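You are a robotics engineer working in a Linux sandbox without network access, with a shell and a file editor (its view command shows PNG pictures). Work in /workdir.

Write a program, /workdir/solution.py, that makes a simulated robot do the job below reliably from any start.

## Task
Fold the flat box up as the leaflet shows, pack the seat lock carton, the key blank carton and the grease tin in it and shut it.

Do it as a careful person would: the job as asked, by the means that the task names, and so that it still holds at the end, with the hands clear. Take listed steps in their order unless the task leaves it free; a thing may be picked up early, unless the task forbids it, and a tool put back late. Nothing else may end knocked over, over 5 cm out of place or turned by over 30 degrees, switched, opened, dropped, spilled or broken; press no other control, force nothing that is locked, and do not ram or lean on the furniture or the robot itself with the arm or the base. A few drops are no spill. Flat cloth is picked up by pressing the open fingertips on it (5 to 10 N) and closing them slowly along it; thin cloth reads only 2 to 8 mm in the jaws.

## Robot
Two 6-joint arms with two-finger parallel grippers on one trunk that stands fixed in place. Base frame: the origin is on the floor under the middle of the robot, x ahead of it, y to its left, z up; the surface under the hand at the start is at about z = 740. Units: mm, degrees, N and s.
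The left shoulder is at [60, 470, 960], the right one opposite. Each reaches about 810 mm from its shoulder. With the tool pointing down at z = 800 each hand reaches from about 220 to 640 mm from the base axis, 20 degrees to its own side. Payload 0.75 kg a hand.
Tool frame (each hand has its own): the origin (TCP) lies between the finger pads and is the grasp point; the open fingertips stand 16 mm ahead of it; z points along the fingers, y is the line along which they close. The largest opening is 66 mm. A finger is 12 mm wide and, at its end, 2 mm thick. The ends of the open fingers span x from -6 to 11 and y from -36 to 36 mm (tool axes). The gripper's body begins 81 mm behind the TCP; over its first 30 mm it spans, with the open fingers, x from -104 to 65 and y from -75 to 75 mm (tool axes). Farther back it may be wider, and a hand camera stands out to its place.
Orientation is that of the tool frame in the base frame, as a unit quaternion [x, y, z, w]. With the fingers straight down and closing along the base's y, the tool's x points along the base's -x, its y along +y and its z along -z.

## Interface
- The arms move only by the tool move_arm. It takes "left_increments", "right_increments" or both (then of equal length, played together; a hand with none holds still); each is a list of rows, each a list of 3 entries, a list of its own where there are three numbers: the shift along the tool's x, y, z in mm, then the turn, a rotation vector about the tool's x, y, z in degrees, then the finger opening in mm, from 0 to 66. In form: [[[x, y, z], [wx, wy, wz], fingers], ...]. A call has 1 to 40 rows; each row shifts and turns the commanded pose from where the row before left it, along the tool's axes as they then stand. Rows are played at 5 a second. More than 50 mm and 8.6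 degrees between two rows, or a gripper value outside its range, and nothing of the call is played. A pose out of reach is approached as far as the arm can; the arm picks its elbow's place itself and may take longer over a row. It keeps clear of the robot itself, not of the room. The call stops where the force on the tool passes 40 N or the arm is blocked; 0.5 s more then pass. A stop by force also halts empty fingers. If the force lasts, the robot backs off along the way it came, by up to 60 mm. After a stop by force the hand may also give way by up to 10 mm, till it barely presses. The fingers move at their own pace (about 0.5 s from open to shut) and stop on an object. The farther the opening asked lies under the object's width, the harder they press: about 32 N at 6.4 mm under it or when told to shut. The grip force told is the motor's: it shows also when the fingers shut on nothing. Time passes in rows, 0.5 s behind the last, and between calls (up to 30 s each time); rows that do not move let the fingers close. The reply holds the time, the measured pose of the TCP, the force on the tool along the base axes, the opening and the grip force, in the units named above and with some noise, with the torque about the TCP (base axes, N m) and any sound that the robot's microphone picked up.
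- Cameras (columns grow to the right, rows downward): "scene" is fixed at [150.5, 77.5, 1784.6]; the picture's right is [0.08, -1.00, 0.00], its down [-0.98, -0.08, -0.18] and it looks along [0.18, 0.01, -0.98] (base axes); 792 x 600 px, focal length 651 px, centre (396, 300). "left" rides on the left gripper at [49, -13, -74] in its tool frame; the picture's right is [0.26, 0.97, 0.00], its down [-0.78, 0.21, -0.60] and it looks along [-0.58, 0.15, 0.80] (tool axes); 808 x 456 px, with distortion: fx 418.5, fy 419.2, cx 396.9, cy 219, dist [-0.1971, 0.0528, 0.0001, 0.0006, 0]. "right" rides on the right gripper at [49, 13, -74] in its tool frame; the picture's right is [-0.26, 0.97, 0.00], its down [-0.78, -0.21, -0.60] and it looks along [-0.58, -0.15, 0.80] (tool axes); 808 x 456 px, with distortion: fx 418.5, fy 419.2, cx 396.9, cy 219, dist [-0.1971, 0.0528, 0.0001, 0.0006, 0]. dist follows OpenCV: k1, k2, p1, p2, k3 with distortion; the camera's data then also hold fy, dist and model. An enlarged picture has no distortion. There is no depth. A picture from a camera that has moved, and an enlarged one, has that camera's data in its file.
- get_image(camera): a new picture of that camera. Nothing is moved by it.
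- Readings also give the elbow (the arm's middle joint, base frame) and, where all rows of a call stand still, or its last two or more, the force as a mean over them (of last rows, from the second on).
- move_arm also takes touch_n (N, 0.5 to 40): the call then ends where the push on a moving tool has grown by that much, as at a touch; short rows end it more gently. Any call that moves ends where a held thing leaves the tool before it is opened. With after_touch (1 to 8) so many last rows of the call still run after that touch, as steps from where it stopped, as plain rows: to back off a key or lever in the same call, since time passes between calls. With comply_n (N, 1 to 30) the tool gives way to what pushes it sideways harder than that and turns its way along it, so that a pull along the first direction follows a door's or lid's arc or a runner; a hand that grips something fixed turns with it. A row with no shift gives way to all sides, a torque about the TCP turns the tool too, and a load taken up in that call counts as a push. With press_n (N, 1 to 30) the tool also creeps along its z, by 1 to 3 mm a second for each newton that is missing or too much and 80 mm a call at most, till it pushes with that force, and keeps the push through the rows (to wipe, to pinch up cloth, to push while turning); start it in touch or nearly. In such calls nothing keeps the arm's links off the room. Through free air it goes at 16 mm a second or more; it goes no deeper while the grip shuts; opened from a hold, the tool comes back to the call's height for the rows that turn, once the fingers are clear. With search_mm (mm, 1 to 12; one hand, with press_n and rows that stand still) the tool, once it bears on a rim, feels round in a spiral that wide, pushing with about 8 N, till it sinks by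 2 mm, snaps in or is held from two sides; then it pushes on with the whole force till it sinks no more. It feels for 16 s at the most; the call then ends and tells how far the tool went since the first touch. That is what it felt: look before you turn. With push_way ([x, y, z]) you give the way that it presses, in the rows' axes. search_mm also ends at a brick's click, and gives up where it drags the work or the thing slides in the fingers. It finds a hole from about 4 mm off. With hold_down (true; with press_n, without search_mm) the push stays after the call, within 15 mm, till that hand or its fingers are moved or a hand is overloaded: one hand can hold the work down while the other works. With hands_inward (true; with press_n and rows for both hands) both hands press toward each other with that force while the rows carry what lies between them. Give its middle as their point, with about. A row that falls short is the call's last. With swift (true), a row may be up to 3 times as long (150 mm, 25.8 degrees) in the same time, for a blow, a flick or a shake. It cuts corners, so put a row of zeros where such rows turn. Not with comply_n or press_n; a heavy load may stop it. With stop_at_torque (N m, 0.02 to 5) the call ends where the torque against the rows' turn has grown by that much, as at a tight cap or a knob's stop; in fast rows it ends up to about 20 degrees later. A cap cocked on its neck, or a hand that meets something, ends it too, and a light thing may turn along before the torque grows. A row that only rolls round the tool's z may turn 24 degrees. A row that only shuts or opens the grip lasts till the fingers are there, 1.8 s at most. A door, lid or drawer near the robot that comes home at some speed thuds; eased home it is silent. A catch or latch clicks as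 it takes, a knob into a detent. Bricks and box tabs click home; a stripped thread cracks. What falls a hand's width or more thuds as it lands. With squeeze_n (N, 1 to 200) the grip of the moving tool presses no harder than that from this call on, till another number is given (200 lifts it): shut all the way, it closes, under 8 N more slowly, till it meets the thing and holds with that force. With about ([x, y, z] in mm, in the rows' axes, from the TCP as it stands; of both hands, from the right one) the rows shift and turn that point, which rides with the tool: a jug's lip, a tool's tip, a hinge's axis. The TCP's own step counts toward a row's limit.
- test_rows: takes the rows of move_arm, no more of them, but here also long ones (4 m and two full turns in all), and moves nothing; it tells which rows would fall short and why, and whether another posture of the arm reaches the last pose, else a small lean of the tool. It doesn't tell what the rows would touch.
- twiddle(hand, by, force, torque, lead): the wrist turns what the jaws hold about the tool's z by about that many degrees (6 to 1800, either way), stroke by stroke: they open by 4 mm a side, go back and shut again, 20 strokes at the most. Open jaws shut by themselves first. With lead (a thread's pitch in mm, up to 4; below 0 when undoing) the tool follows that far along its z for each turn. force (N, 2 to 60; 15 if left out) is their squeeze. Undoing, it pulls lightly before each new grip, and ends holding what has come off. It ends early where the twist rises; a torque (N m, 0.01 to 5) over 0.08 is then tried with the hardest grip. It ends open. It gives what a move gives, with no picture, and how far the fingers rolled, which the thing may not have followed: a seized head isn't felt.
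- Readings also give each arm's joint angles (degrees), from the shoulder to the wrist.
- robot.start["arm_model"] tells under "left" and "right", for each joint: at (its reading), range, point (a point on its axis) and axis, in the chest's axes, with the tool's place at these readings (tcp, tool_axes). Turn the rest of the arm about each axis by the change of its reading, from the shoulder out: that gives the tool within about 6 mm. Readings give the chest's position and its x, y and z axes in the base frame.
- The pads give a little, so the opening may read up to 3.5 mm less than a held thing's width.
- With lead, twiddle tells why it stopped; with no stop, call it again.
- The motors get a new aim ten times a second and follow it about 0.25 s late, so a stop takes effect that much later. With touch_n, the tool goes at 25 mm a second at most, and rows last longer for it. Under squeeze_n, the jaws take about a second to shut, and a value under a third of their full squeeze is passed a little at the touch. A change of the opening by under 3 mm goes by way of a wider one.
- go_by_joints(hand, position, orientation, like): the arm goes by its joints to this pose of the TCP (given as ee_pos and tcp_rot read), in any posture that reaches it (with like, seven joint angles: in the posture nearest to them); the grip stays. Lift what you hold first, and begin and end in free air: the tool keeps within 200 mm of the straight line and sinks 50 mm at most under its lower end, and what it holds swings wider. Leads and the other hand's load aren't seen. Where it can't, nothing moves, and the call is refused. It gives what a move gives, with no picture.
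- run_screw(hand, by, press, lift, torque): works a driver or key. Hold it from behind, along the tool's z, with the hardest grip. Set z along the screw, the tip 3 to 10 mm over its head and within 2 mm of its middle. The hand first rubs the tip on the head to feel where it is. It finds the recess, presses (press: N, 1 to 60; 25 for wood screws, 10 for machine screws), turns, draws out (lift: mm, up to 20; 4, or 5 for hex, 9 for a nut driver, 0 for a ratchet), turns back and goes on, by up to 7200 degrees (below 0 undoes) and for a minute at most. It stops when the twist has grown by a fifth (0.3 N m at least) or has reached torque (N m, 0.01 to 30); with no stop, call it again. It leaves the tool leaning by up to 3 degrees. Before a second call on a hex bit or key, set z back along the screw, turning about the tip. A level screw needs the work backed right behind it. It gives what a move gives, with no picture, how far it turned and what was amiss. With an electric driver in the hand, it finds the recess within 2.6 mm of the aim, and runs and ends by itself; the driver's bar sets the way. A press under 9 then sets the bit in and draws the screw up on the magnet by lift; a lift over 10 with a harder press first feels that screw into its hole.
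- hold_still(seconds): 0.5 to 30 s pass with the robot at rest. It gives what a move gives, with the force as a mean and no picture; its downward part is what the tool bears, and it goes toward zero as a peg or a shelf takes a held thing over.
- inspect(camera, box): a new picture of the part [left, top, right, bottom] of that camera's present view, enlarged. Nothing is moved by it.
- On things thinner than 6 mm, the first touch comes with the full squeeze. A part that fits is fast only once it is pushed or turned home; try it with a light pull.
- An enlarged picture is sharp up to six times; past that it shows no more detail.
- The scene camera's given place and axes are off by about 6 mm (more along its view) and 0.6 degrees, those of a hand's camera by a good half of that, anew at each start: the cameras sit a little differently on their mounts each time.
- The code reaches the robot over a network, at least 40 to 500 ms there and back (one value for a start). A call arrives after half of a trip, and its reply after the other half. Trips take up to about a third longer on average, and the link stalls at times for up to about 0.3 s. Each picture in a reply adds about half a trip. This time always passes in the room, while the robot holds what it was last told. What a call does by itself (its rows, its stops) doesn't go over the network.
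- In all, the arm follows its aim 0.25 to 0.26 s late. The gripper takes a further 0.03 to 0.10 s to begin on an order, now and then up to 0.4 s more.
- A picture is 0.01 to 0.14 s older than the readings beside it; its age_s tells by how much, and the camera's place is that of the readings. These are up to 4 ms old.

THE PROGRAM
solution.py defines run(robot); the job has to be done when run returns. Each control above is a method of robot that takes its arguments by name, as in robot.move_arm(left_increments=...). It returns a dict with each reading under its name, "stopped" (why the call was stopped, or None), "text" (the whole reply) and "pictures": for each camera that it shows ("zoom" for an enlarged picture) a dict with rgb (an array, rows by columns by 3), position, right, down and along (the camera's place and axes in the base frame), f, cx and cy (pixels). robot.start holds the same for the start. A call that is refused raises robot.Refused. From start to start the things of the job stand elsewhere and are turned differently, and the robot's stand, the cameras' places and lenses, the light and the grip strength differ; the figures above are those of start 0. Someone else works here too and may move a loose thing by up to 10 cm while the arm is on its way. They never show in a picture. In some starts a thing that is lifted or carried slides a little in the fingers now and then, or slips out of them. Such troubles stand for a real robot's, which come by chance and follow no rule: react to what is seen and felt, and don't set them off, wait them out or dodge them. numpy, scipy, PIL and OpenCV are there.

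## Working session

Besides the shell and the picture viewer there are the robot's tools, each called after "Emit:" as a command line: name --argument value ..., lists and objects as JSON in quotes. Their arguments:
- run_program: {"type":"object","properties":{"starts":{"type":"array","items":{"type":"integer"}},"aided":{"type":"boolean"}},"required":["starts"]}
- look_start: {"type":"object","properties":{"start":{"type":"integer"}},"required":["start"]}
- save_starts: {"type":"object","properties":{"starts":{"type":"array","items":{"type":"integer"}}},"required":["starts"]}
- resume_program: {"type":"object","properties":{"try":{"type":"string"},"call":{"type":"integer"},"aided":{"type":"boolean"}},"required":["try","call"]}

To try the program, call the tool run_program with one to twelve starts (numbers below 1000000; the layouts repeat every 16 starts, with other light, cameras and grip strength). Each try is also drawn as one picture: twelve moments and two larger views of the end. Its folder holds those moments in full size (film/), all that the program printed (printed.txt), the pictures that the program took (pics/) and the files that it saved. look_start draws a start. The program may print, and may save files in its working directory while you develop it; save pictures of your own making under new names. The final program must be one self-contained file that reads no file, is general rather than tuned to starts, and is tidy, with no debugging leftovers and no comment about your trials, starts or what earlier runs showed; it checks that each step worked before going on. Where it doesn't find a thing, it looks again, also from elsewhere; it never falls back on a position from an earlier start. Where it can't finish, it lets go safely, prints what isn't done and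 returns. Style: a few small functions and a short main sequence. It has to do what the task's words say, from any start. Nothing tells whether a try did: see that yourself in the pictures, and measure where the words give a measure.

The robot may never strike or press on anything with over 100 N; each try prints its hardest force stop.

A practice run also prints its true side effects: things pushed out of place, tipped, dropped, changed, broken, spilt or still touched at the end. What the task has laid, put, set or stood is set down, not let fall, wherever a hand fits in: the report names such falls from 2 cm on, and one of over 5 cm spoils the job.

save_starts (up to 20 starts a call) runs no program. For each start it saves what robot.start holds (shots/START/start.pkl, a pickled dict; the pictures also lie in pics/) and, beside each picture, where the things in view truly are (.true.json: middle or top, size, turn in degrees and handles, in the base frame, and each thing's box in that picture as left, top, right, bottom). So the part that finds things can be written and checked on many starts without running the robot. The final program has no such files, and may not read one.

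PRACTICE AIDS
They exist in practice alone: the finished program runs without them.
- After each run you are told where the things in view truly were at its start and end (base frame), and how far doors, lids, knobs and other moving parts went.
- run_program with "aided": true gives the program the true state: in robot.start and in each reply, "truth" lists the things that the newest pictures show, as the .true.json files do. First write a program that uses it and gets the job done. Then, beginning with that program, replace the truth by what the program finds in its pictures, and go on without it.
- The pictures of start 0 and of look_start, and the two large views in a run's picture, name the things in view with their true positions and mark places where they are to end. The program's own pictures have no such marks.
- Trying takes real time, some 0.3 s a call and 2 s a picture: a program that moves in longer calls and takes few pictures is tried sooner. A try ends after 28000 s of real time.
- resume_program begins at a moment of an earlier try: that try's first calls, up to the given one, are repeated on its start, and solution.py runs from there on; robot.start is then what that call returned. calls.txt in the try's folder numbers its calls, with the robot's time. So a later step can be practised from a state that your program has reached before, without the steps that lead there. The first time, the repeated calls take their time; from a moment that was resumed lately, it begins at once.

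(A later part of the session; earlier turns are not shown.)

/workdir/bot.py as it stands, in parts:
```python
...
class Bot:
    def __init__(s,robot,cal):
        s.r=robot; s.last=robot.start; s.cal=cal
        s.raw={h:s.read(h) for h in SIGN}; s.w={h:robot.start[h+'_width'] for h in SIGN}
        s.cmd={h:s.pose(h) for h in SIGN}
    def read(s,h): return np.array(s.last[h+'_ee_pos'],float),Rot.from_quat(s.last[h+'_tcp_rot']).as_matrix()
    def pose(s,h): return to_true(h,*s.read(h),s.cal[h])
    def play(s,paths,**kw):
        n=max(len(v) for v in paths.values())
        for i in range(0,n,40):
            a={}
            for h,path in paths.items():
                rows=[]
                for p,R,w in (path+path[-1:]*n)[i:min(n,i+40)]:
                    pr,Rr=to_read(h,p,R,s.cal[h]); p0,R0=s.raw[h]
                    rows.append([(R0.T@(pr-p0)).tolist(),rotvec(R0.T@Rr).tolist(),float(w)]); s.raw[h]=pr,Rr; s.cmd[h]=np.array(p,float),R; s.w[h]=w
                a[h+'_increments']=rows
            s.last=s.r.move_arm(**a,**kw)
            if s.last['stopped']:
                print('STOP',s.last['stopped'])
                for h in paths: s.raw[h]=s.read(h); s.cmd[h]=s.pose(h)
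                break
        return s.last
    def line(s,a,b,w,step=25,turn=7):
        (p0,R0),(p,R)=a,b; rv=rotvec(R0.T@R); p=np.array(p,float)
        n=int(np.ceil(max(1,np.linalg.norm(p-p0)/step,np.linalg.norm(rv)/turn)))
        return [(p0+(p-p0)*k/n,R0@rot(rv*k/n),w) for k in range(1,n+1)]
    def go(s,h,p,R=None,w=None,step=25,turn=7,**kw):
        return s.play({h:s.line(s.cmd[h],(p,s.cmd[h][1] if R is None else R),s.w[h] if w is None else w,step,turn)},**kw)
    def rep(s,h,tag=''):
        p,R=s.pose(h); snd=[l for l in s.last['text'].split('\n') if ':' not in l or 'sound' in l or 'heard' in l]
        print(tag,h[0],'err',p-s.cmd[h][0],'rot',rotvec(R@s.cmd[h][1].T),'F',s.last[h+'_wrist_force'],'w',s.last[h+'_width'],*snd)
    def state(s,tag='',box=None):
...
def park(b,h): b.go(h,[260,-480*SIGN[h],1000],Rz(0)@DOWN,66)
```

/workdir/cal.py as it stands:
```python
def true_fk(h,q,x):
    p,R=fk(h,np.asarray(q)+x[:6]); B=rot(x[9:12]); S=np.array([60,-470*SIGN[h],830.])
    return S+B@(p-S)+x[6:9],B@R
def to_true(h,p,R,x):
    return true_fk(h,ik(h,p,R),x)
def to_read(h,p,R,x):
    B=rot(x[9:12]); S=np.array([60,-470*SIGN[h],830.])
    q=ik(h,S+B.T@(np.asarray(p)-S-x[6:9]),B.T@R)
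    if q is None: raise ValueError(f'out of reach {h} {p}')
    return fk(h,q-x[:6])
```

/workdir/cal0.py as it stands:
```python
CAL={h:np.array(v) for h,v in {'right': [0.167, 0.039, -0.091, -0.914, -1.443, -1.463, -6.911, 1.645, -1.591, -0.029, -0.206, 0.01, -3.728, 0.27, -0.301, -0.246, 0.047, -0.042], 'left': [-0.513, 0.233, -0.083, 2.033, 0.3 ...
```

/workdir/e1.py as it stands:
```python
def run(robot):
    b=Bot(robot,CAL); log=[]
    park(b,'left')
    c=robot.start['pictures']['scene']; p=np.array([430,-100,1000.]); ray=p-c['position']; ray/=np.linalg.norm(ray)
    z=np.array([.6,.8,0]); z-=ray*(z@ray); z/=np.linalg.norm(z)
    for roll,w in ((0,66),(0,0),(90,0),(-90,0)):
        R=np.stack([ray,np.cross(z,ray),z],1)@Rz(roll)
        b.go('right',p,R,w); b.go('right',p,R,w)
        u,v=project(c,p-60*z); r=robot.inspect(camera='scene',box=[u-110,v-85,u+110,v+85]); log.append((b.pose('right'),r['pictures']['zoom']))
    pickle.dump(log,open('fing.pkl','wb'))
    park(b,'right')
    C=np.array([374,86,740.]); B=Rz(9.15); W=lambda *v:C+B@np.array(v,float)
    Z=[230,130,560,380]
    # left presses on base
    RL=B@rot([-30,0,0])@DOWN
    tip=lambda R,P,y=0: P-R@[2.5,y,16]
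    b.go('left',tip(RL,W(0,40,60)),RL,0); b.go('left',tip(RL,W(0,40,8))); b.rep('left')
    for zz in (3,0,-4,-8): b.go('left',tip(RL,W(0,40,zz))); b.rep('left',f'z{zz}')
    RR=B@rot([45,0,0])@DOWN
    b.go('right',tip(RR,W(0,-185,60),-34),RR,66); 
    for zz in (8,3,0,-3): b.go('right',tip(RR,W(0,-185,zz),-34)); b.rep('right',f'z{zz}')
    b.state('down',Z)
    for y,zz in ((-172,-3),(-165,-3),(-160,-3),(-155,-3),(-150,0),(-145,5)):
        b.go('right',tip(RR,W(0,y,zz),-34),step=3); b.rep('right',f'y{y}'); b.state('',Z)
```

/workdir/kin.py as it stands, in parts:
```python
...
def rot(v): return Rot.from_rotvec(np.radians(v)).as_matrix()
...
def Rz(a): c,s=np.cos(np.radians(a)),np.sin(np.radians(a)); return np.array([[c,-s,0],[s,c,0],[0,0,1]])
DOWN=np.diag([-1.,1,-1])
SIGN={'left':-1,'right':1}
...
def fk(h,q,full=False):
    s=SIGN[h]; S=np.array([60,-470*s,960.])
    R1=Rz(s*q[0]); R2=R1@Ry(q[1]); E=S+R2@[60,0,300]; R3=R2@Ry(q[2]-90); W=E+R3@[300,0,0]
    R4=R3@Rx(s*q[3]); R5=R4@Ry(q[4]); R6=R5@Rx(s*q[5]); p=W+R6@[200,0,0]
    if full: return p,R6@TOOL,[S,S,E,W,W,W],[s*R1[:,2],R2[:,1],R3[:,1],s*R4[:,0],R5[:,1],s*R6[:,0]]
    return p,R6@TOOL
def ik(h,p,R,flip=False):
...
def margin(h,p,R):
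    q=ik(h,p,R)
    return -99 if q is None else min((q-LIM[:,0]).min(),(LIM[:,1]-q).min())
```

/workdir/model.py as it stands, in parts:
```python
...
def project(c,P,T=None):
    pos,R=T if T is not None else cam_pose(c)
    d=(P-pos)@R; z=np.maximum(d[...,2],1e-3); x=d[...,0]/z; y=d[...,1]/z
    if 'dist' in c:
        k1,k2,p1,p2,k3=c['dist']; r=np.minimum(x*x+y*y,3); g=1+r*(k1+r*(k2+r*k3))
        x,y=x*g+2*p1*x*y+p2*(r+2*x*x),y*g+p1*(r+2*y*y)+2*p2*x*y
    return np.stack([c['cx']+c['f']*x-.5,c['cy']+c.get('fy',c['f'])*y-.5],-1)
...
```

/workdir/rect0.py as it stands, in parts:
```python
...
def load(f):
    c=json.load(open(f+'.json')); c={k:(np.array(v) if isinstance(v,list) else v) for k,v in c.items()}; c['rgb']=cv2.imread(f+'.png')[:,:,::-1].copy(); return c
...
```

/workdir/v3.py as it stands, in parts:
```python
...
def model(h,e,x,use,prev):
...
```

Emit:
run_program --starts '[0]' --aided true

```text
start 0: the program ran to its end; ended at 49 s after 38 calls; force stops 0; side effects: spares box is still touched; picture: runs/005_start0/film.png
truly, at the start (base frame, mm): flat box middle [374.0, 86.0, 741.0], turned 9.0 degrees; seat lock carton middle [328.0, -274.0, 751.0], turned -96.0 degrees; flat box inside top [374.0, 88.0, 743.0], turned 9.0 degrees; key blank carton middle [487.0, -122.0, 749.0], turned 166.0 degrees; grease tin middle [358.0, 450.0, 750.0], turned -23.0 degrees; flat box inner wall middle [397.0, -58.0, 741.0], turned to 0.0 degrees (shut 90.0, open 0.0); flat box wall top middle [393.0, -32.0, 741.0], turned to -0.0 degrees (shut 90.0, open 0.0); flat box left front ear middle [285.0, -24.0, 741.0], turned to -0.0 degrees (shut 90.0, open 0.0); flat box front wall middle [389.0, -5.0, 741.0], turned to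 -0.0 degrees (shut 90.0, open 0.0); flat box lid middle [345.0, 264.0, 741.0], turned to 0.0 degrees (shut 90.0, open 0.0); flat box back wall middle [359.0, 178.0, 741.0], turned to -0.0 degrees (shut 90.0, open 0.0); flat box left side middle [270.0, 70.0, 741.0], turned to -0.0 degrees (shut 90.0, open 0.0); flat box right front ear middle [493.0, 9.0, 741.0], turned to -0.0 degrees (shut 90.0, open 0.0); flat box right lid wing middle [438.0, 282.0, 741.0], turned to 0.0 degrees (shut 90.0, open 0.0); flat box left lid wing middle [251.0, 252.0, 741.0], turned to 0.0 degrees (shut 90.0, open 0.0); flat box right back ear middle [463.0, 194.0, 741.0], turned to 0.0 degrees (shut 90.0, open 0.0)
truly, at the end (base frame, mm): flat box middle [378.0, 82.0, 741.0], turned 9.0 degrees; seat lock carton middle [328.0, -274.0, 751.0], turned -96.0 degrees; flat box inside top [378.0, 83.0, 743.0], turned 9.0 degrees; key blank carton middle [487.0, -122.0, 749.0], turned 166.0 degrees; grease tin middle [358.0, 450.0, 750.0], turned -23.0 degrees; flat box back wall middle [363.0, 173.0, 742.0], turned to 0.2 degrees (shut 90.0, open 0.0); flat box right back ear middle [467.0, 189.0, 742.0], turned to 0.1 degrees (shut 90.0, open 0.0); flat box right side middle [482.0, 98.0, 742.0], turned to 0.1 degrees (shut 90.0, open 0.0); flat box left back ear middle [260.0, 156.0, 742.0], turned to 0.1 degrees (shut 90.0, open 0.0); flat box left side middle [274.0, 65.0, 742.0], turned to 0.1 degrees (shut 90.0, open 0.0); flat box lid middle [349.0, 259.0, 742.0], turned to -0.2 degrees (shut 90.0, open 0.0); flat box front wall middle [393.0, -10.0, 742.0], turned to 0.2 degrees (shut 90.0, open 0.0); flat box right lid wing middle [442.0, 278.0, 742.0], turned to 0.0 degrees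 (shut 90.0, open 0.0); flat box wall top middle [397.0, -37.0, 742.0], turned to 0.0 degrees (shut 90.0, open 0.0); flat box left lid wing middle [255.0, 247.0, 742.0], turned to -0.0 degrees (shut 90.0, open 0.0); flat box right front ear middle [497.0, 5.0, 742.0], turned to -0.0 degrees (shut 90.0, open 0.0)
truly, parts that move: flat box inner wall turns from 90 (shut) to 0 (open) degrees: 0 at the start, 0 to 0 on the way, 0 at the end; flat box wall top turns from 90 (shut) to 0 (open) degrees: -0 at the start, -0 to -0 on the way, 0 at the end; flat box left front ear turns from 90 (shut) to 0 (open) degrees: -0 at the start, -0 to -0 on the way, -0 at the end; flat box front wall turns from 90 (shut) to 0 (open) degrees: -0 at the start, -0 to 0.2 on the way, 0.2 at the end; flat box lid turns from 90 (shut) to 0 (open) degrees: 0 at the start, -0.2 to 0 on the way, -0.2 at the end; flat box back wall turns from 90 (shut) to 0 (open) degrees: -0 at the start, -0 to 0.2 on the way, 0.2 at the end; flat box left side turns from 90 (shut) to 0 (open) degrees: -0 at the start, -0 to 0.1 on the way, 0.1 at the end; flat box right front ear turns from 90 (shut) to 0 (open) degrees: -0 at the start, -0 to -0 on the way, -0 at the end
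 l err [-0.8  0.   1.5] rot [ 0.  -0.2 -0.1] F [-4.6, 4.4, 4.4] w 0.0
z3 l err [-1.7 -0.3  2.2] rot [ 0.  -0.  -0.2] F [-6.3, 4.1, 5.0] w 0.0
z0 l err [-1.  -1.3  3.8] rot [-0.2 -0.1 -0.2] F [-5.8, 5.6, 7.5] w 0.0
z-4 l err [-0.  -2.2  7.5] rot [-0.6 -0.3 -0.3] F [-7.2, 6.9, 13.2] w 0.0
z-8 l err [ 1.4 -4.2 11.3] rot [-1.  -0.4 -0.2] F [-8.4, 8.4, 18.2] w 0.0
z8 r err [ 143.5 -175.    20. ] rot [-76.5 -51.7  25.2] F [-8.5, -4.9, 3.6] w 65.9
z3 r err [ 147.2 -177.4   24.9] rot [-76.4 -51.8  25.3] F [-7.3, -5.8, 3.9] w 65.9
z0 r err [ 149.8 -178.9   28.2] rot [-76.5 -51.8  25.3] F [-7.3, -5.4, 3.2] w 65.9
z-3 r err [ 152.  -180.5   30.6] rot [-76.5 -51.9  25.4] F [-6.9, -4.4, 4.3] w 65.9
down [378.0, 82.0, 741.0] 9.0 0 
y-172 r err [ 155.8 -192.9   18.2] rot [-76.5 -51.9  25.6] F [-5.4, -3.7, 3.6] w 65.9
 [378.0, 82.0, 741.0] 9.0 0 
y-165 r err [ 156.9 -200.3   10.6] rot [-76.4 -51.8  25.8] F [-6.8, -5.3, 4.2] w 65.9
 [378.0, 82.0, 741.0] 9.0 0 
y-160 r err [ 158.8 -204.9    5.8] rot [-76.4 -51.8  25.6] F [-7.0, -4.7, 4.4] w 65.9
 [378.0, 82.0, 741.0] 9.0 0 
y-155 r err [ 160.  -208.9    4.9] rot [-76.6 -52.1  26.3] F [-13.7, -7.8, 13.6] w 65.1
 [378.0, 82.0, 741.0] 9.0 0 
y-150 r err [ 161.  -213.4    1.7] rot [-77.2 -52.2  26.6] F [-18.5, -10.9, 20.8] w 64.4
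 [378.0, 82.0, 741.0] 9.0 0 
y-145 r err [ 161.8 -217.5   -3.6] rot [-77.8 -52.2  27.2] F [-20.4, -11.3, 24.8] w 63.6
 [378.0, 82.0, 741.0] 9.0 0
```

```bash
cd /workdir; cat runs/005_start0/calls.txt | head -24; python3 - <<'E'
for f in ('kin','model','cal','cal0'): exec(open(f+'.py').read())
for (p,R),c in pickle.load(open('runs/005_start0/fing.pkl','rb')): print(p,R[:,2]*10,R[:,0]*10,ik('right',p,R))
E
```

```text
1 3.0 s move_arm
2 6.6 s move_arm
3 7.4 s move_arm
4 7.5 s inspect
5 8.8 s move_arm
6 9.6 s move_arm
7 9.7 s inspect
8 10.9 s move_arm
9 11.7 s move_arm
10 11.8 s inspect
11 17.7 s move_arm
12 18.5 s move_arm
13 18.6 s inspect
14 23.3 s move_arm
15 27.3 s move_arm
16 28.8 s move_arm
17 29.6 s move_arm
18 30.4 s move_arm
19 31.2 s move_arm
20 32.0 s move_arm
21 36.6 s move_arm
22 37.8 s move_arm
23 38.6 s move_arm
24 39.5 s move_arm
[ 413.9  -93.6 1008.2] [ 7.   6.9 -1.8] [ 0.5 -3.  -9.5] [  47.9    7.9  125.1 -174.4   32.5  161.1]
[ 413.9  -94.5 1007.4] [ 7.   6.9 -1.8] [ 0.5 -3.1 -9.5] [  48.     7.9  125.2 -173.8   32.6  160.6]
[ 412.7  -93.5 1007.1] [ 7.1  6.8 -1.8] [-1.1 -1.4 -9.8] [  48.8    8.   125.2 -170.8   33.1  171.9]
[ 411.4  -92.3 1005.6] [ 7.1  6.8 -1.9] [1.2 1.4 9.8] [  49.     8.1  125.2 -170.7   33.    -7.7]
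```

View /workdir/runs/005_start0/film.png

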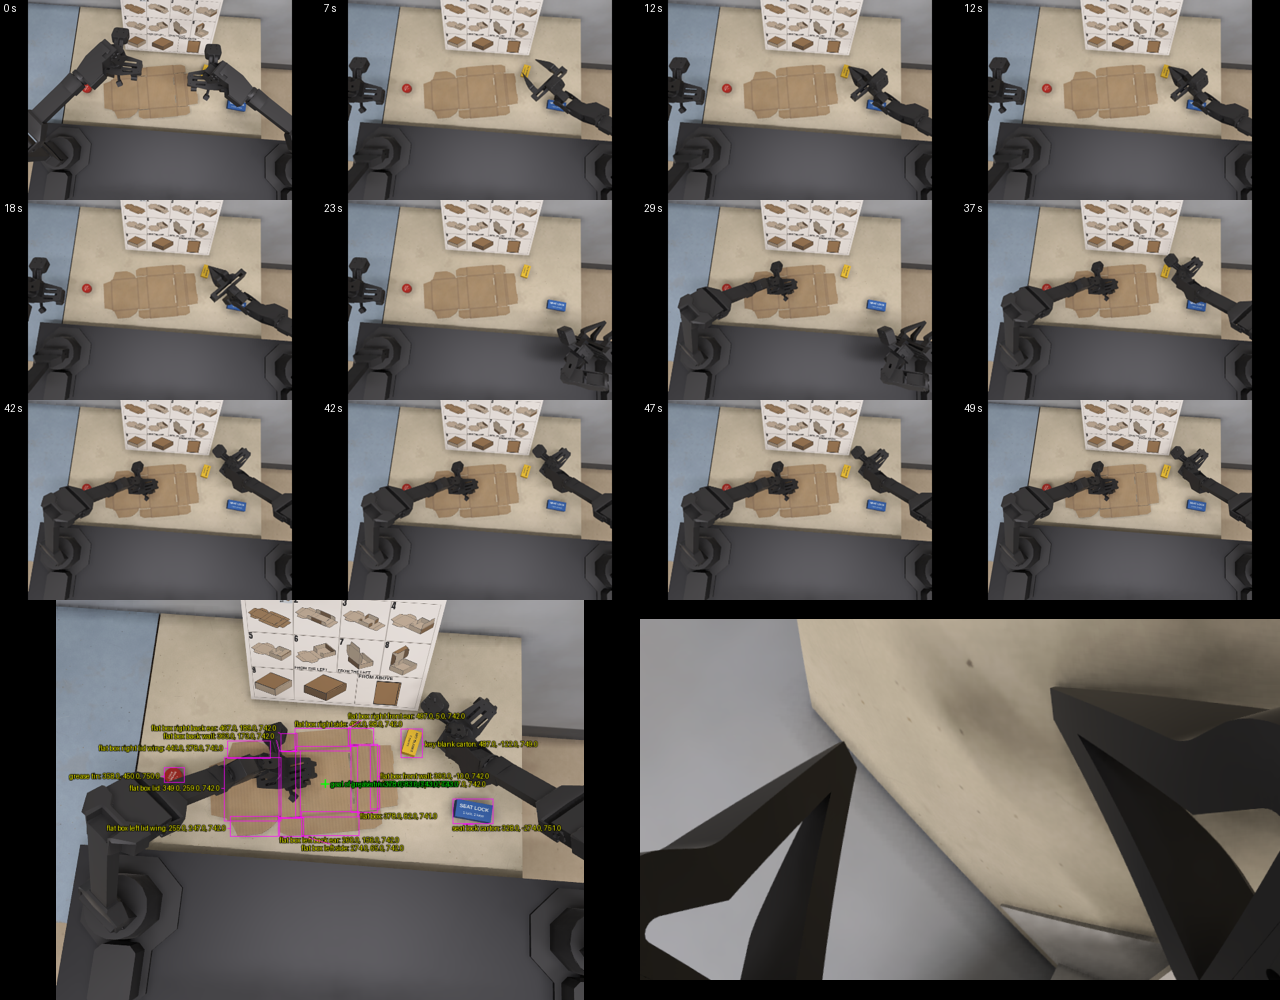

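```bash
cd /workdir
python3 - <<'E'
s=open('/workdir/bot.py').read()
s=s.replace("p0,R0=s.raw[h]\n","p0,R0=s.raw[h]\n                    if margin(h,pr,Rr)<3: raise ValueError(f'limit {h} {ik(h,pr,Rr)}')\n")
s=s.replace("'w',s.last[h+'_width'],*snd)","'w',s.last[h+'_width'],*snd); s.log.append((h,s.raw[h],s.last))")
s=s.replace("s.cal=cal\n","s.cal=cal; s.log=[]\n")
open('/workdir/bot.py','w').write(s)
s=open('/workdir/e1.py').read()
s=s.replace("p=np.array([430,-100,1000.])","p=np.array([430,-100,900.])").replace("((0,66),(0,0),(90,0),(-90,0))","((180,66),(180,0),(90,0))").replace("z=np.array([.6,.8,0])","z=np.array([.45,.9,0])")
s=s.replace("        b.go('right',p,R,w); b.go('right',p,R,w)\n","        pr,Rr=to_read('right',p,R,CAL['right']); b.last=robot.go_by_joints(hand='right',position=pr.tolist(),orientation=Rot.from_matrix(Rr).as_quat().tolist()); b.raw['right']=pr,Rr; b.cmd['right']=p,R; b.go('right',p,R,w); b.go('right',p,R,w); b.rep('right')\n")
s=s.replace("    park(b,'right')\n","    p,R=np.array([260,-480,1000.]),DOWN; pr,Rr=to_read('right',p,R,CAL['right']); b.last=robot.go_by_joints(hand='right',position=pr.tolist(),orientation=Rot.from_matrix(Rr).as_quat().tolist(),like=[0,-30,0,130,0,80,0]); b.raw['right']=pr,Rr; b.cmd['right']=p,R; park(b,'right'); b.rep('right')\n")
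s=s.replace("b.go('left',tip(RL,W(0,40,zz)))","b.go('left',tip(RL,W(.4*min(0,zz-3),40-.5*min(0,zz-3),zz)))")
s+="    pickle.dump(b.log,open('log.pkl','wb'))\n"
open('/workdir/e1.py','w').write(s)
E
cat kin.py model.py cal.py cal0.py bot.py e1.py > solution.py
```

```text
(no output)
```

Emit:
run_program --starts '[0]' --aided true

```text
start 0: the program ran to its end; ended at 46 s after 39 calls; force stops 1, the hardest at 40 N; side effects: spares box is still touched; spares box inner is still touched; picture: runs/006_start0/film.png
truly, at the start (base frame, mm): flat box middle [374.0, 86.0, 741.0], turned 9.0 degrees; seat lock carton middle [328.0, -274.0, 751.0], turned -96.0 degrees; flat box inside top [374.0, 88.0, 743.0], turned 9.0 degrees; key blank carton middle [487.0, -122.0, 749.0], turned 166.0 degrees; grease tin middle [358.0, 450.0, 750.0], turned -23.0 degrees; flat box inner wall middle [397.0, -58.0, 741.0], turned to 0.0 degrees (shut 90.0, open 0.0); flat box wall top middle [393.0, -32.0, 741.0], turned to -0.0 degrees (shut 90.0, open 0.0); flat box left front ear middle [285.0, -24.0, 741.0], turned to -0.0 degrees (shut 90.0, open 0.0); flat box front wall middle [389.0, -5.0, 741.0], turned to -0.0 degrees (shut 90.0, open 0.0); flat box lid middle [345.0, 264.0, 741.0], turned to 0.0 degrees (shut 90.0, open 0.0); flat box back wall middle [359.0, 178.0, 741.0], turned to -0.0 degrees (shut 90.0, open 0.0); flat box left side middle [270.0, 70.0, 741.0], turned to -0.0 degrees (shut 90.0, open 0.0); flat box right front ear middle [493.0, 9.0, 741.0], turned to -0.0 degrees (shut 90.0, open 0.0); flat box right lid wing middle [438.0, 282.0, 741.0], turned to 0.0 degrees (shut 90.0, open 0.0); flat box left lid wing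 middle [251.0, 252.0, 741.0], turned to 0.0 degrees (shut 90.0, open 0.0); flat box right back ear middle [463.0, 194.0, 741.0], turned to 0.0 degrees (shut 90.0, open 0.0)
truly, at the end (base frame, mm): flat box middle [370.0, 104.0, 741.0], turned 8.0 degrees; seat lock carton middle [328.0, -274.0, 751.0], turned -96.0 degrees; flat box inside top [370.0, 105.0, 743.0], turned 8.0 degrees; key blank carton middle [487.0, -122.0, 749.0], turned 166.0 degrees; grease tin middle [358.0, 450.0, 750.0], turned -23.0 degrees; flat box inner wall middle [391.0, -41.0, 741.0], turned to -0.0 degrees (shut 90.0, open 0.0); flat box wall top middle [387.0, -15.0, 741.0], turned to -0.0 degrees (shut 90.0, open 0.0); flat box back wall middle [356.0, 195.0, 741.0], turned to 0.0 degrees (shut 90.0, open 0.0); flat box front wall middle [383.0, 12.0, 741.0], turned to 0.0 degrees (shut 90.0, open 0.0); flat box right side middle [474.0, 119.0, 741.0], turned to 0.0 degrees (shut 90.0, open 0.0); flat box left side middle [266.0, 88.0, 742.0], turned to 0.0 degrees (shut 90.0, open 0.0); flat box right back ear middle [460.0, 210.0, 741.0], turned to 0.0 degrees (shut 90.0, open 0.0); flat box right front ear middle [488.0, 25.0, 741.0], turned to -0.0 degrees (shut 90.0, open 0.0); flat box left back ear middle [252.0, 179.0, 742.0], turned to 0.0 degrees (shut 90.0, open 0.0); flat box left front ear middle [280.0, -6.0, 742.0], turned to 0.0 degrees (shut 90.0, open 0.0); flat box lid middle [343.0, 282.0, 741.0], turned to 0.0 degrees (shut 90.0, open 0.0)
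truly, parts that move: flat box inner wall turns from 90 (shut) to 0 (open) degrees: 0 at the start, 0 to 0 on the way, -0 at the end; flat box wall top turns from 90 (shut) to 0 (open) degrees: -0 at the start, -0 to -0 on the way, -0 at the end; flat box left front ear turns from 90 (shut) to 0 (open) degrees: -0 at the start, -0 to -0 on the way, 0 at the end; flat box front wall turns from 90 (shut) to 0 (open) degrees: -0 at the start, -0 to -0 on the way, 0 at the end; flat box lid turns from 90 (shut) to 0 (open) degrees: 0 at the start, 0 to 0 on the way, 0 at the end; flat box back wall turns from 90 (shut) to 0 (open) degrees: -0 at the start, -0 to -0 on the way, 0 at the end; flat box left side turns from 90 (shut) to 0 (open) degrees: -0 at the start, -0 to -0 on the way, 0 at the end; flat box right front ear turns from 90 (shut) to 0 (open) degrees: -0 at the start, -0 to -0 on the way, -0 at the end
 r err [-1.5  0.3 -4.4] rot [-0.4  0.5  0.2] F [1.3, 0.9, 1.7] w 65.9
 r err [-1.3 -0.4 -5.1] rot [-0.6  0.6  0.2] F [-2.0, -1.0, 3.1] w 0.0
 r err [-0.7 -0.7 -5.6] rot [-0.2  0.8  0. ] F [0.4, 0.3, 3.0] w 0.0
 r err [ 0.1 -0.1 -3.5] rot [0.  0.9 0.2] F [4.7, 0.6, 0.1] w 65.9
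 l err [-1.  -0.4  3.1] rot [ 0.1  0.  -0.2] F [-5.1, 3.4, 4.1] w 0.0
z3 l err [-0.9 -0.3  2.3] rot [0.1 0.1 0.1] F [-4.2, 4.7, 6.2] w 0.0
z0 l err [ 1.7 -2.3  4.6] rot [-0.2 -0.3  0.1] F [-1.3, 2.3, 5.0] w 0.0
z-4 l err [ 4.2 -4.9  7.7] rot [-0.5 -0.7 -0. ] F [1.0, -0.3, 6.0] w 0.0
z-8 l err [ 6.1 -6.5 11.4] rot [-1. -1.  0.] F [-0.3, 1.5, 10.6] w 0.0
z8 r err [-3.9 -4.1 -5.2] rot [-0.8  0.9 -0. ] F [-5.1, -3.9, 3.5] w 65.9
z3 r err [-3.4 -3.9 -2.2] rot [-0.6  0.9 -0.3] F [-6.9, -6.6, 9.7] w 65.9
z0 r err [-3.  -3.5  0.8] rot [-0.4  1.1 -0.7] F [-8.4, -9.6, 15.5] w 65.5
z-3 r err [-2.5 -3.7  3.6] rot [-0.2  1.6 -1. ] F [-13.1, -13.8, 22.2] w 64.8
down [374.0, 86.0, 741.0] 9.0 0 
STOP stopped in row 5 (right hand): the force on the tool passed its limit at 40 N (the readings are from after the stop); the commanded pose is now the measured one
y-172 r err [0. 0. 0.] rot [0. 0. 0.] F [0.9, 2.0, -0.1] w 65.5
 [374.0, 86.0, 741.0] 9.0 0 
y-165 r err [ 3.4 -6.   4.2] rot [ 0.  -0.2 -0.2] F [-8.6, -9.4, 9.6] w 65.9
 [374.0, 86.0, 741.0] 9.0 0 
y-160 r err [ 5.6 -8.5  4.4] rot [ 0.  -0.3 -0.5] F [-6.6, -5.5, 5.0] w 65.9
 [374.0, 86.0, 741.0] 9.0 0 
y-155 r err [ 5.3 -7.5  4.6] rot [ 0.2 -0.5 -0.4] F [-6.2, -10.5, 11.1] w 65.9
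 [373.0, 91.0, 741.0] 9.0 0 
y-150 r err [-0.7 -3.8  1.8] rot [-0.  -0.2  0.4] F [-6.9, -5.3, 4.0] w 65.9
 [371.0, 100.0, 742.0] 8.0 0 
y-145 r err [-1.3 -3.7 -1.1] rot [-0.  -0.1  0.2] F [-5.2, -5.3, 2.3] w 65.9
 [370.0, 104.0, 742.0] 8.0 0
```

```bash
cd /workdir; cat > v5.py <<'E'
for f in ('kin','model','cal','cal0'): exec(open(f+'.py').read())
np.set_printoptions(precision=2,suppress=True,linewidth=200)
def jac(h,q):
    p,R,O,A=fk(h,q,True); return np.array([np.r_[np.cross(a,p-o)/1000,a] for o,a in zip(O,A)]).T
D=[(h,raw,l) for h,raw,l in pickle.load(open('runs/006_start0/log.pkl','rb'))]
D2=[(e[0],e[3],e[1]) for e in pickle.load(open('runs/004_start0/cal.pkl','rb'))[1:]]
import matplotlib
E
sed -i '$d' v5.py; cat >> v5.py <<'E'
for name,DD in (('contact',D),('free',D2)):
  A=[];B=[]
  for h,raw,l in DD:
    q=ik(h,np.array(l[h+'_ee_pos']),Rot.from_quat(l[h+'_tcp_rot']).as_matrix()); dq=q-ik(h,*raw); tau=jac(h,q).T@np.r_[l[h+'_wrist_force'],l[h+'_torque']]
    A.append(dq);B.append(tau)
    if name=='contact': print(h[0],dq,tau)
  A=np.array(A);B=np.array(B)
  print(name,'K Nm/deg',np.array([np.polyfit(A[:,j],B[:,j],1) for j in range(6)]).T,'corr',np.array([np.corrcoef(A[:,j],B[:,j])[0,1] for j in range(6)]),'\n dq std',A.std(0),'tau std',B.std(0))
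ims=[]
for (p,R),c in pickle.load(open('runs/006_start0/fing.pkl','rb')):
    ray=p-c['position']; S=4; l=np.abs(R.T@ray); ax=1 if l[0]>l[1] else 0
    Zs,U=np.meshgrid(np.arange(-100,30,1/S),np.arange(-70,70,1/S)); P=p+Zs[...,None]*R[:,2]+U[...,None]*R[:,ax]
    uv=project(c,P).astype(np.float32); im=cv2.remap(c['rgb'],uv[...,0],uv[...,1],cv2.INTER_CUBIC); im=(255*(im/255.)**.6).astype(np.uint8)
    for z in range(-100,30,20): cv2.line(im,((z+100)*S,0),((z+100)*S,560),(0,0,255),1); cv2.putText(im,str(z),((z+100)*S+2,12),0,.4,(0,0,255))
    for u in range(-60,70,20): cv2.line(im,(0,(u+70)*S),(520,(u+70)*S),(0,0,255),1); cv2.putText(im,'xy'[ax]+str(u),(2,(u+70)*S-2),0,.4,(0,0,255))
    ims.append(im)
cv2.imwrite('pics/m.png',np.hstack(ims)[:,:,::-1])
E
python3 v5.py
```

```text
r [ 0.1   0.34  0.08 -0.13 -0.22  0.14] [-0.02 -1.18 -1.15  0.13  0.55 -0.02]
r [-0.04  0.34  0.11 -0.35 -0.34  0.23] [ 0.28 -1.49 -0.34 -0.04  0.67  0.02]
r [-0.05  0.56  0.06 -0.11 -0.04  0.38] [-0.14 -1.32 -0.78  0.23  0.3   0.07]
r [-0.02  0.77  0.14 -0.01 -0.05 -0.21] [ 0.16 -0.12 -1.5   0.12 -1.2  -0.  ]
l [ 0.13 -0.53  0.05 -1.32  0.26  1.28] [ 0.86 -0.54  1.68 -0.23  1.08 -0.07]
l [ 0.15 -0.43  0.1  -1.03  0.05  1.32] [ 0.17 -1.41  1.28 -0.2   0.9  -0.05]
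l [ 0.15 -0.51 -0.28 -0.96  0.01  1.22] [-0.06 -1.65 -0.04 -0.09  0.42 -0.1 ]
l [ 0.17 -0.67 -0.78 -1.4   0.17  1.61] [-0.14 -2.85 -1.79  0.23  0.09 -0.03]
l [ 0.12 -1.06 -0.91 -1.25  0.26  1.55] [-0.17 -4.42 -1.9   0.24  0.48 -0.03]
r [-0.1   0.15  0.67 -0.56  0.03  0.51] [ 0.83 -0.47  1.56 -0.43  1.32 -0.04]
r [-0.14 -0.22  0.82 -0.36  0.07  0.64] [ 0.38 -2.95  1.15 -0.42  1.56  0.01]
r [-0.16 -0.59  0.95 -0.2   0.11  1.09] [-0.32 -5.2   0.85 -0.27  1.86  0.19]
r [-0.32 -0.84  0.9  -0.28  0.57  1.77] [ 0.01 -7.27  1.55 -0.43  3.03  0.25]
r [0. 0. 0. 0. 0. 0.] [ 0.2  -0.3  -0.66  0.28 -0.26  0.06]
r [-0.81 -0.78  0.58 -0.36  0.33 -0.17] [ 0.28 -2.47  2.12 -0.61  2.04  0.05]
r [-1.15 -0.91  0.76 -0.33  0.22 -0.34] [ 0.94 -0.98  1.78 -0.46  1.64 -0.06]
r [-1.05 -0.88  0.77 -0.04  0.17 -0.77] [-1.01 -3.52  1.21 -0.58  1.53 -0.01]
r [-0.32 -0.59  0.77 -0.1   0.2  -0.7 ] [ 1.17 -0.43  2.09 -0.39  1.66  0.06]
r [-0.28 -0.26  0.86  0.39  0.03 -1.03] [ 0.53  0.18  2.04 -0.47  1.26  0.03]
contact K Nm/deg [[-0.01  1.94  2.04 -0.16  2.89  0.01]
 [ 0.21 -1.4  -0.12 -0.25  0.72  0.01]] corr [-0.01  0.53  0.8  -0.26  0.61  0.07] 
 dq std [0.39 0.52 0.54 0.49 0.2  0.85] tau std [0.5  1.91 1.38 0.3  0.93 0.08]
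free K Nm/deg [[ 1.13  0.08  1.78 -0.01  0.16  0.03]
 [-0.16  0.72  0.56 -0.01  0.09 -0.01]] corr [ 0.28  0.06  0.29 -0.02  0.02  0.2 ] 
 dq std [0.15 0.68 0.51 0.24 0.3  0.31] tau std [0.61 0.93 3.17 0.15 2.29 0.05]
```

View /workdir/pics/m.png

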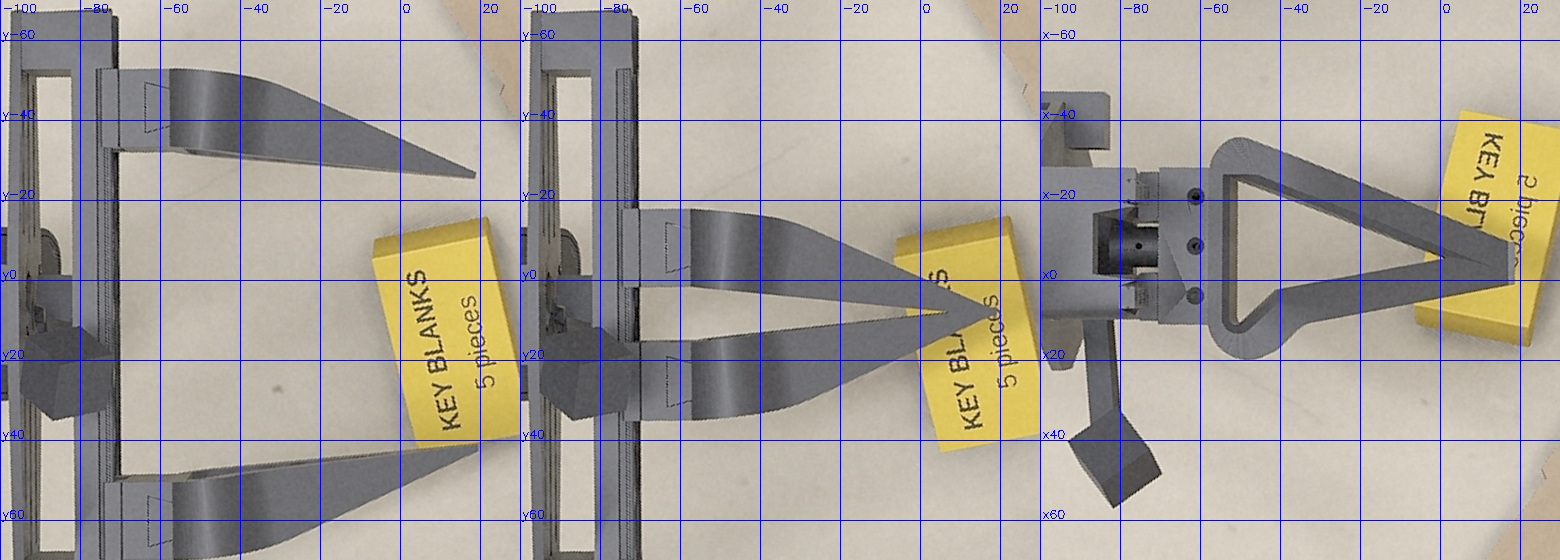

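```bash
cd /workdir
cat >> cal.py <<'E'
def jac(h,q):
    p,R,O,A=fk(h,q,True); return np.array([np.r_[np.cross(a,p-o)/1000,a] for o,a in zip(O,A)]).T
KQ=np.radians([43,265,227,10,37,10.])
def loaded(h,p,R,F,at):
    """command that makes the arm at (p,R) exert force F at world offset `at` from the TCP"""
    q=ik(h,p,R); return fk(h,q+jac(h,q).T@np.r_[F,np.cross(at,F)/1000]/KQ)
E
cat > e2.py <<'E'
def run(robot):
    b=Bot(robot,CAL); log=[]
    def rec(h,tag,F=(0,0,0)):
        p,R=b.pose(h); log.append((h,tag,b.raw[h],b.last,F)); print(tag,h[0],'tip',p+R@[3,0,16]-P,'F',b.last[h+'_wrist_force'],'want',F,'dq',np.round(ik(h,*b.read(h))-ik(h,*b.raw[h]),2).tolist())
    for h,P in (('right',np.array([400,-200,740.])),('right',np.array([530,-200,740.]))):
        R=DOWN; p=P-R@[3,0,16]
        b.go(h,p+[0,0,40],R,0); b.go(h,p+[0,0,12],step=5); rec(h,'hover')
        b.go(h,p+[0,0,3],step=2); rec(h,'3')
        b.go(h,p+[0,0,0],step=1); rec(h,'0')
        p0=b.pose(h)[0]; 
        for F in ((0,0,-5),(0,0,-10),(0,0,-20),(3,0,-20),(-3,0,-20),(0,3,-20),(0,-3,-20),(0,0,-20),(0,0,-10),(0,0,-5),(0,0,0)):
            pc,Rc=loaded(h,p,R,np.array(F,float),R@[3,0,16]); b.go(h,pc,Rc,step=3,turn=1); b.go(h,pc,Rc); rec(h,'press',F)
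        b.go(h,p+[0,0,12],R,step=5); rec(h,'up')
        b.go(h,p+[0,0,60],R)
    for w in (66,60,59,58,56,50,40,38,37): b.go(h,p+[0,0,60],R,w); print(w,b.last['right_width'],b.last['clock'],end=' | ')
    pickle.dump(log,open('log.pkl','wb'))
E
cat kin.py model.py cal.py cal0.py bot.py e2.py > solution.py
```

```text
(no output)
```

Emit:
run_program --starts '[0]'

```text
start 0: the program ran to its end; ended at 85 s after 65 calls; force stops 0; side effects: none; picture: runs/007_start0/film.png
truly, at the start (base frame, mm): flat box middle [374.0, 86.0, 741.0], turned 9.0 degrees; seat lock carton middle [328.0, -274.0, 751.0], turned -96.0 degrees; flat box inside top [374.0, 88.0, 743.0], turned 9.0 degrees; key blank carton middle [487.0, -122.0, 749.0], turned 166.0 degrees; grease tin middle [358.0, 450.0, 750.0], turned -23.0 degrees; flat box inner wall middle [397.0, -58.0, 741.0], turned to 0.0 degrees (shut 90.0, open 0.0); flat box wall top middle [393.0, -32.0, 741.0], turned to -0.0 degrees (shut 90.0, open 0.0); flat box left front ear middle [285.0, -24.0, 741.0], turned to -0.0 degrees (shut 90.0, open 0.0); flat box front wall middle [389.0, -5.0, 741.0], turned to -0.0 degrees (shut 90.0, open 0.0); flat box lid middle [345.0, 264.0, 741.0], turned to 0.0 degrees (shut 90.0, open 0.0); flat box back wall middle [359.0, 178.0, 741.0], turned to -0.0 degrees (shut 90.0, open 0.0); flat box left side middle [270.0, 70.0, 741.0], turned to -0.0 degrees (shut 90.0, open 0.0); flat box right front ear middle [493.0, 9.0, 741.0], turned to -0.0 degrees (shut 90.0, open 0.0); flat box right lid wing middle [438.0, 282.0, 741.0], turned to 0.0 degrees (shut 90.0, open 0.0); flat box left lid wing middle [251.0, 252.0, 741.0], turned to 0.0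 degrees (shut 90.0, open 0.0); flat box right back ear middle [463.0, 194.0, 741.0], turned to 0.0 degrees (shut 90.0, open 0.0)
truly, at the end (base frame, mm): flat box middle [374.0, 86.0, 741.0], turned 9.0 degrees; seat lock carton middle [328.0, -274.0, 751.0], turned -96.0 degrees; flat box inside top [374.0, 88.0, 743.0], turned 9.0 degrees; key blank carton middle [487.0, -122.0, 749.0], turned 166.0 degrees; grease tin middle [358.0, 450.0, 750.0], turned -23.0 degrees; flat box inner wall middle [397.0, -58.0, 741.0], turned to 0.0 degrees (shut 90.0, open 0.0); flat box right front ear middle [493.0, 9.0, 741.0], turned to -0.0 degrees (shut 90.0, open 0.0); flat box wall top middle [393.0, -32.0, 741.0], turned to -0.0 degrees (shut 90.0, open 0.0); flat box front wall middle [389.0, -5.0, 741.0], turned to -0.0 degrees (shut 90.0, open 0.0); box leaflet middle [670.0, 75.0, 873.0], turned -90.0 degrees; flat box left front ear middle [285.0, -24.0, 741.0], turned to -0.0 degrees (shut 90.0, open 0.0); flat box right side middle [478.0, 103.0, 741.0], turned to -0.0 degrees (shut 90.0, open 0.0); flat box lid middle [345.0, 264.0, 741.0], turned to 0.0 degrees (shut 90.0, open 0.0); flat box back wall middle [359.0, 178.0, 741.0], turned to -0.0 degrees (shut 90.0, open 0.0); flat box right lid wing middle [438.0, 282.0, 741.0], turned to 0.0 degrees (shut 90.0, open 0.0); flat box left lid wing middle [251.0, 252.0, 741.0], turned to 0.0 degrees (shut 90.0, open 0.0)
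truly, parts that move: flat box inner wall turns from 90 (shut) to 0 (open) degrees: 0 at the start, 0 to 0 on the way, 0 at the end; flat box wall top turns from 90 (shut) to 0 (open) degrees: -0 at the start, -0 to -0 on the way, -0 at the end; flat box left front ear turns from 90 (shut) to 0 (open) degrees: -0 at the start, -0 to -0 on the way, -0 at the end; flat box front wall turns from 90 (shut) to 0 (open) degrees: -0 at the start, -0 to -0 on the way, -0 at the end; flat box lid turns from 90 (shut) to 0 (open) degrees: 0 at the start, 0 to 0 on the way, 0 at the end; flat box back wall turns from 90 (shut) to 0 (open) degrees: -0 at the start, -0 to -0 on the way, -0 at the end; flat box left side turns from 90 (shut) to 0 (open) degrees: -0 at the start, -0 to -0 on the way, -0 at the end; flat box right front ear turns from 90 (shut) to 0 (open) degrees: -0 at the start, -0 to -0 on the way, -0 at the end
 -0.74, -0.37]
press r tip [-1.   1.3 -0.1] F [3.6, -3.2, 21.8] want (0, 3, -20) dq [-1.65, -1.8, -0.72, -0.44, 0.37, -0.46]
press r tip [-0.9  1.3 -0.2] F [4.7, 11.1, 19.9] want (0, -3, -20) dq [1.7, -2.04, -1.0, 1.85, -0.99, 0.15]
press r tip [-1.   1.2 -0.1] F [4.7, 4.1, 19.6] want (0, 0, -20) dq [0.2, -2.02, -0.68, 0.23, -0.56, -0.28]
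press r tip [-1.1  1.3 -0.1] F [2.2, 1.1, 10.6] want (0, 0, -10) dq [0.11, -0.97, -0.41, 0.41, -0.18, -0.43]
press r tip [-1.4  1.2 -0.1] F [-2.7, -1.1, 3.9] want (0, 0, -5) dq [0.09, -0.51, -0.14, 0.45, -0.1, -0.51]
press r tip [-1.4  1.1 -0.1] F [3.0, 2.7, -0.8] want (0, 0, 0) dq [0.04, -0.09, 0.22, 0.53, -0.24, -0.31]
up r tip [-3.2 -0.4  4. ] F [5.8, 3.8, -6.8] want (0, 0, 0) dq [0.11, 0.95, 0.17, 0.29, -0.52, 0.05]
hover r tip [-2.7  2.8 14.7] F [-8.5, -5.3, 4.4] want (0, 0, 0) dq [0.27, -0.41, 0.25, 0.35, 0.26, 0.31]
3 r tip [-1.6  2.9  6.7] F [-6.3, -3.2, 4.1] want (0, 0, 0) dq [0.18, -0.54, 0.31, 0.45, 0.03, 0.05]
0 r tip [-1.6  2.8  3.5] F [-6.6, -4.1, 4.0] want (0, 0, 0) dq [0.2, -0.4, 0.07, 0.4, 0.28, 0.08]
press r tip [-1.9  3.1  0.4] F [5.5, 3.3, 7.1] want (0, 0, -5) dq [0.16, -0.77, -0.04, 0.67, -0.25, -0.07]
press r tip [-1.9  3.   0.5] F [-0.8, -0.6, 12.1] want (0, 0, -10) dq [0.15, -1.36, -0.37, 0.72, -0.23, -0.08]
press r tip [-1.7  2.9  0.4] F [7.7, 3.0, 23.0] want (0, 0, -20) dq [0.15, -2.54, -0.96, 0.75, -0.36, -0.05]
press r tip [-1.7  3.   0.4] F [-2.5, 2.7, 26.6] want (3, 0, -20) dq [1.56, -2.33, -0.91, 1.42, 0.72, 0.39]
press r tip [-2.   2.8  0.6] F [6.8, 0.3, 20.7] want (-3, 0, -20) dq [-1.18, -2.49, -1.57, -0.12, -0.76, -0.31]
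press r tip [-1.7  2.9  0.5] F [-3.8, -9.4, 25.9] want (0, 3, -20) dq [-2.19, -2.37, -1.02, -0.78, 0.31, -0.29]
press r tip [-1.8  3.2  0.5] F [8.8, 13.3, 21.5] want (0, -3, -20) dq [2.59, -2.6, -1.13, 2.06, -0.77, 0.49]
press r tip [-1.8  3.1  0.4] F [-9.8, -4.8, 23.1] want (0, 0, -20) dq [0.35, -2.43, -1.2, 0.24, -0.1, -0.55]
press r tip [-1.8  3.1  0.4] F [3.0, 1.2, 14.0] want (0, 0, -10) dq [0.21, -1.13, -0.81, 0.55, 0.2, -0.73]
press r tip [-1.9  3.1  0.4] F [8.0, 4.5, 9.7] want (0, 0, -5) dq [0.18, -0.63, -0.32, 0.61, 0.05, -0.58]
press r tip [-1.9  3.3  0.4] F [8.7, 5.0, 4.8] want (0, 0, 0) dq [0.19, -0.06, 0.03, 0.57, 0.03, -0.23]
up r tip [-3.8  1.7  0.6] F [6.4, 4.0, -5.9] want (0, 0, 0) dq [0.22, 1.15, 0.09, 0.38, -0.61, -0.24]
66 65.9 76.0 | 60 59.9 77.0 | 59 59.9 77.8 | 58 57.7 79.2 | 56 56.2 80.5 | 50 50.3 81.3 | 40 40.3 82.3 | 38 38.5 83.6 | 37 37.4 85.0 |
```

```bash
cd /workdir; cat > v6.py <<'E'
for f in ('kin','model','cal','cal0'): exec(open(f+'.py').read())
np.set_printoptions(precision=2,suppress=True,linewidth=200)
L=pickle.load(open('runs/007_start0/log.pkl','rb')); A=[];B=[]
for h,tag,raw,l,F in L:
    q=ik(h,np.array(l[h+'_ee_pos']),Rot.from_quat(l[h+'_tcp_rot']).as_matrix()); dq=q-ik(h,*raw); tau=jac(h,q).T@np.r_[l[h+'_wrist_force'],l[h+'_torque']]
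    if tag=='press': A.append(dq);B.append(tau)
    else: print(tag,dq,tau)
A=np.array(A);B=np.array(B)
for sl in (slice(0,11),slice(11,22)):
  print('K Nm/rad',np.array([np.polyfit(A[sl,j],B[sl,j],1)*[57.3,1] for j in range(6)]).T,'corr',np.array([np.corrcoef(A[sl,j],B[sl,j])[0,1] for j in range(6)]))
E
python3 v6.py
```

```text
hover [ 0.02 -0.55 -0.35  0.07  0.03  0.14] [ 0.11 -1.61 -1.33 -0.06 -0.14 -0.04]
3 [ 0.06 -0.55 -0.33  0.09  0.01  0.16] [ 0.   -1.55 -1.1  -0.07 -0.01 -0.03]
0 [ 0.04 -0.54 -0.29  0.09 -0.05  0.12] [ 0.05 -1.89 -1.41 -0.09 -0.13 -0.05]
up [ 0.11  0.95  0.17  0.29 -0.52  0.05] [-0.28  1.31 -1.66 -0.01 -1.69  0.03]
hover [ 0.27 -0.41  0.25  0.35  0.26  0.31] [-0.22 -0.22  2.32 -0.07  2.3   0.02]
3 [ 0.18 -0.54  0.31  0.45  0.03  0.05] [ 0.19 -0.59  1.46  0.08  1.68  0.01]
0 [ 0.2  -0.4   0.07  0.4   0.28  0.08] [-0.16 -0.37  1.73 -0.06  1.82  0.01]
up [ 0.22  1.15  0.09  0.38 -0.61 -0.24] [ 0.11  1.41 -1.18  0.14 -1.81  0.04]
K Nm/rad [[ 76.01 284.02 239.04  47.51  93.68  14.99]
 [  0.16   0.29  -1.15  -0.35   0.07   0.06]] corr [0.98 0.98 0.75 0.97 0.91 0.53]
K Nm/rad [[ 82.09 223.64 135.51  57.9  109.59  10.49]
 [ -0.25  -3.27  -3.76  -0.55  -0.28   0.02]] corr [0.99 0.94 0.51 0.97 0.59 0.89]
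```

```bash
cd /workdir
sed -i 's/^KQ=.*/KQ=np.radians([80,250,200,50,100,12.])/' cal.py
cat > e3.py <<'E'
def run(robot):
    Z={h:np.zeros(18) for h in SIGN}; b=Bot(robot,Z); log=[]
    for k,(P,R) in enumerate((([330,-250,850],DOWN),([450,-50,830],rot([10,0,0])@DOWN),([400,-150,830],rot([0,25,0])@Rz(90)@DOWN))):
        M=np.diag([1,-1,1.]); T={'right':(np.array(P,float),R),'left':(M@P+[0,150*(k==1),0],M@R@np.diag([1,-1,1.]))}
        b.play({h:b.line(b.cmd[h],T[h],66) for h in SIGN}); q0={h:ik(h,*T[h]) for h in SIGN}
        seq=[-2.5,-1,0,1,2,1.7,1.4,1.1,.8,.5,.2,-.1,-.5,-1,-2,-2,'h',-1.7,-1.4,-1.1,-.8,-.5,-.2,.1,.5,1,2,2,'h']
        for d in seq:
            if d=='h': b.last=robot.hold_still(seconds=5)
            else: b.play({h:[(*fk(h,q0[h]+d*np.array([1,1,-1,1,1,1])),66)] for h in SIGN}); dd=d
            log.append((k,dd,{h:(q0[h],ik(h,*b.raw[h]),ik(h,*b.read(h)),np.delete(b.last[h+'_joint angles'],2),b.last[h+'_wrist_force']) for h in SIGN}))
    pickle.dump(log,open('log.pkl','wb'))
E
cat kin.py model.py cal.py cal0.py bot.py e3.py > solution.py
```

```text
(no output)
```

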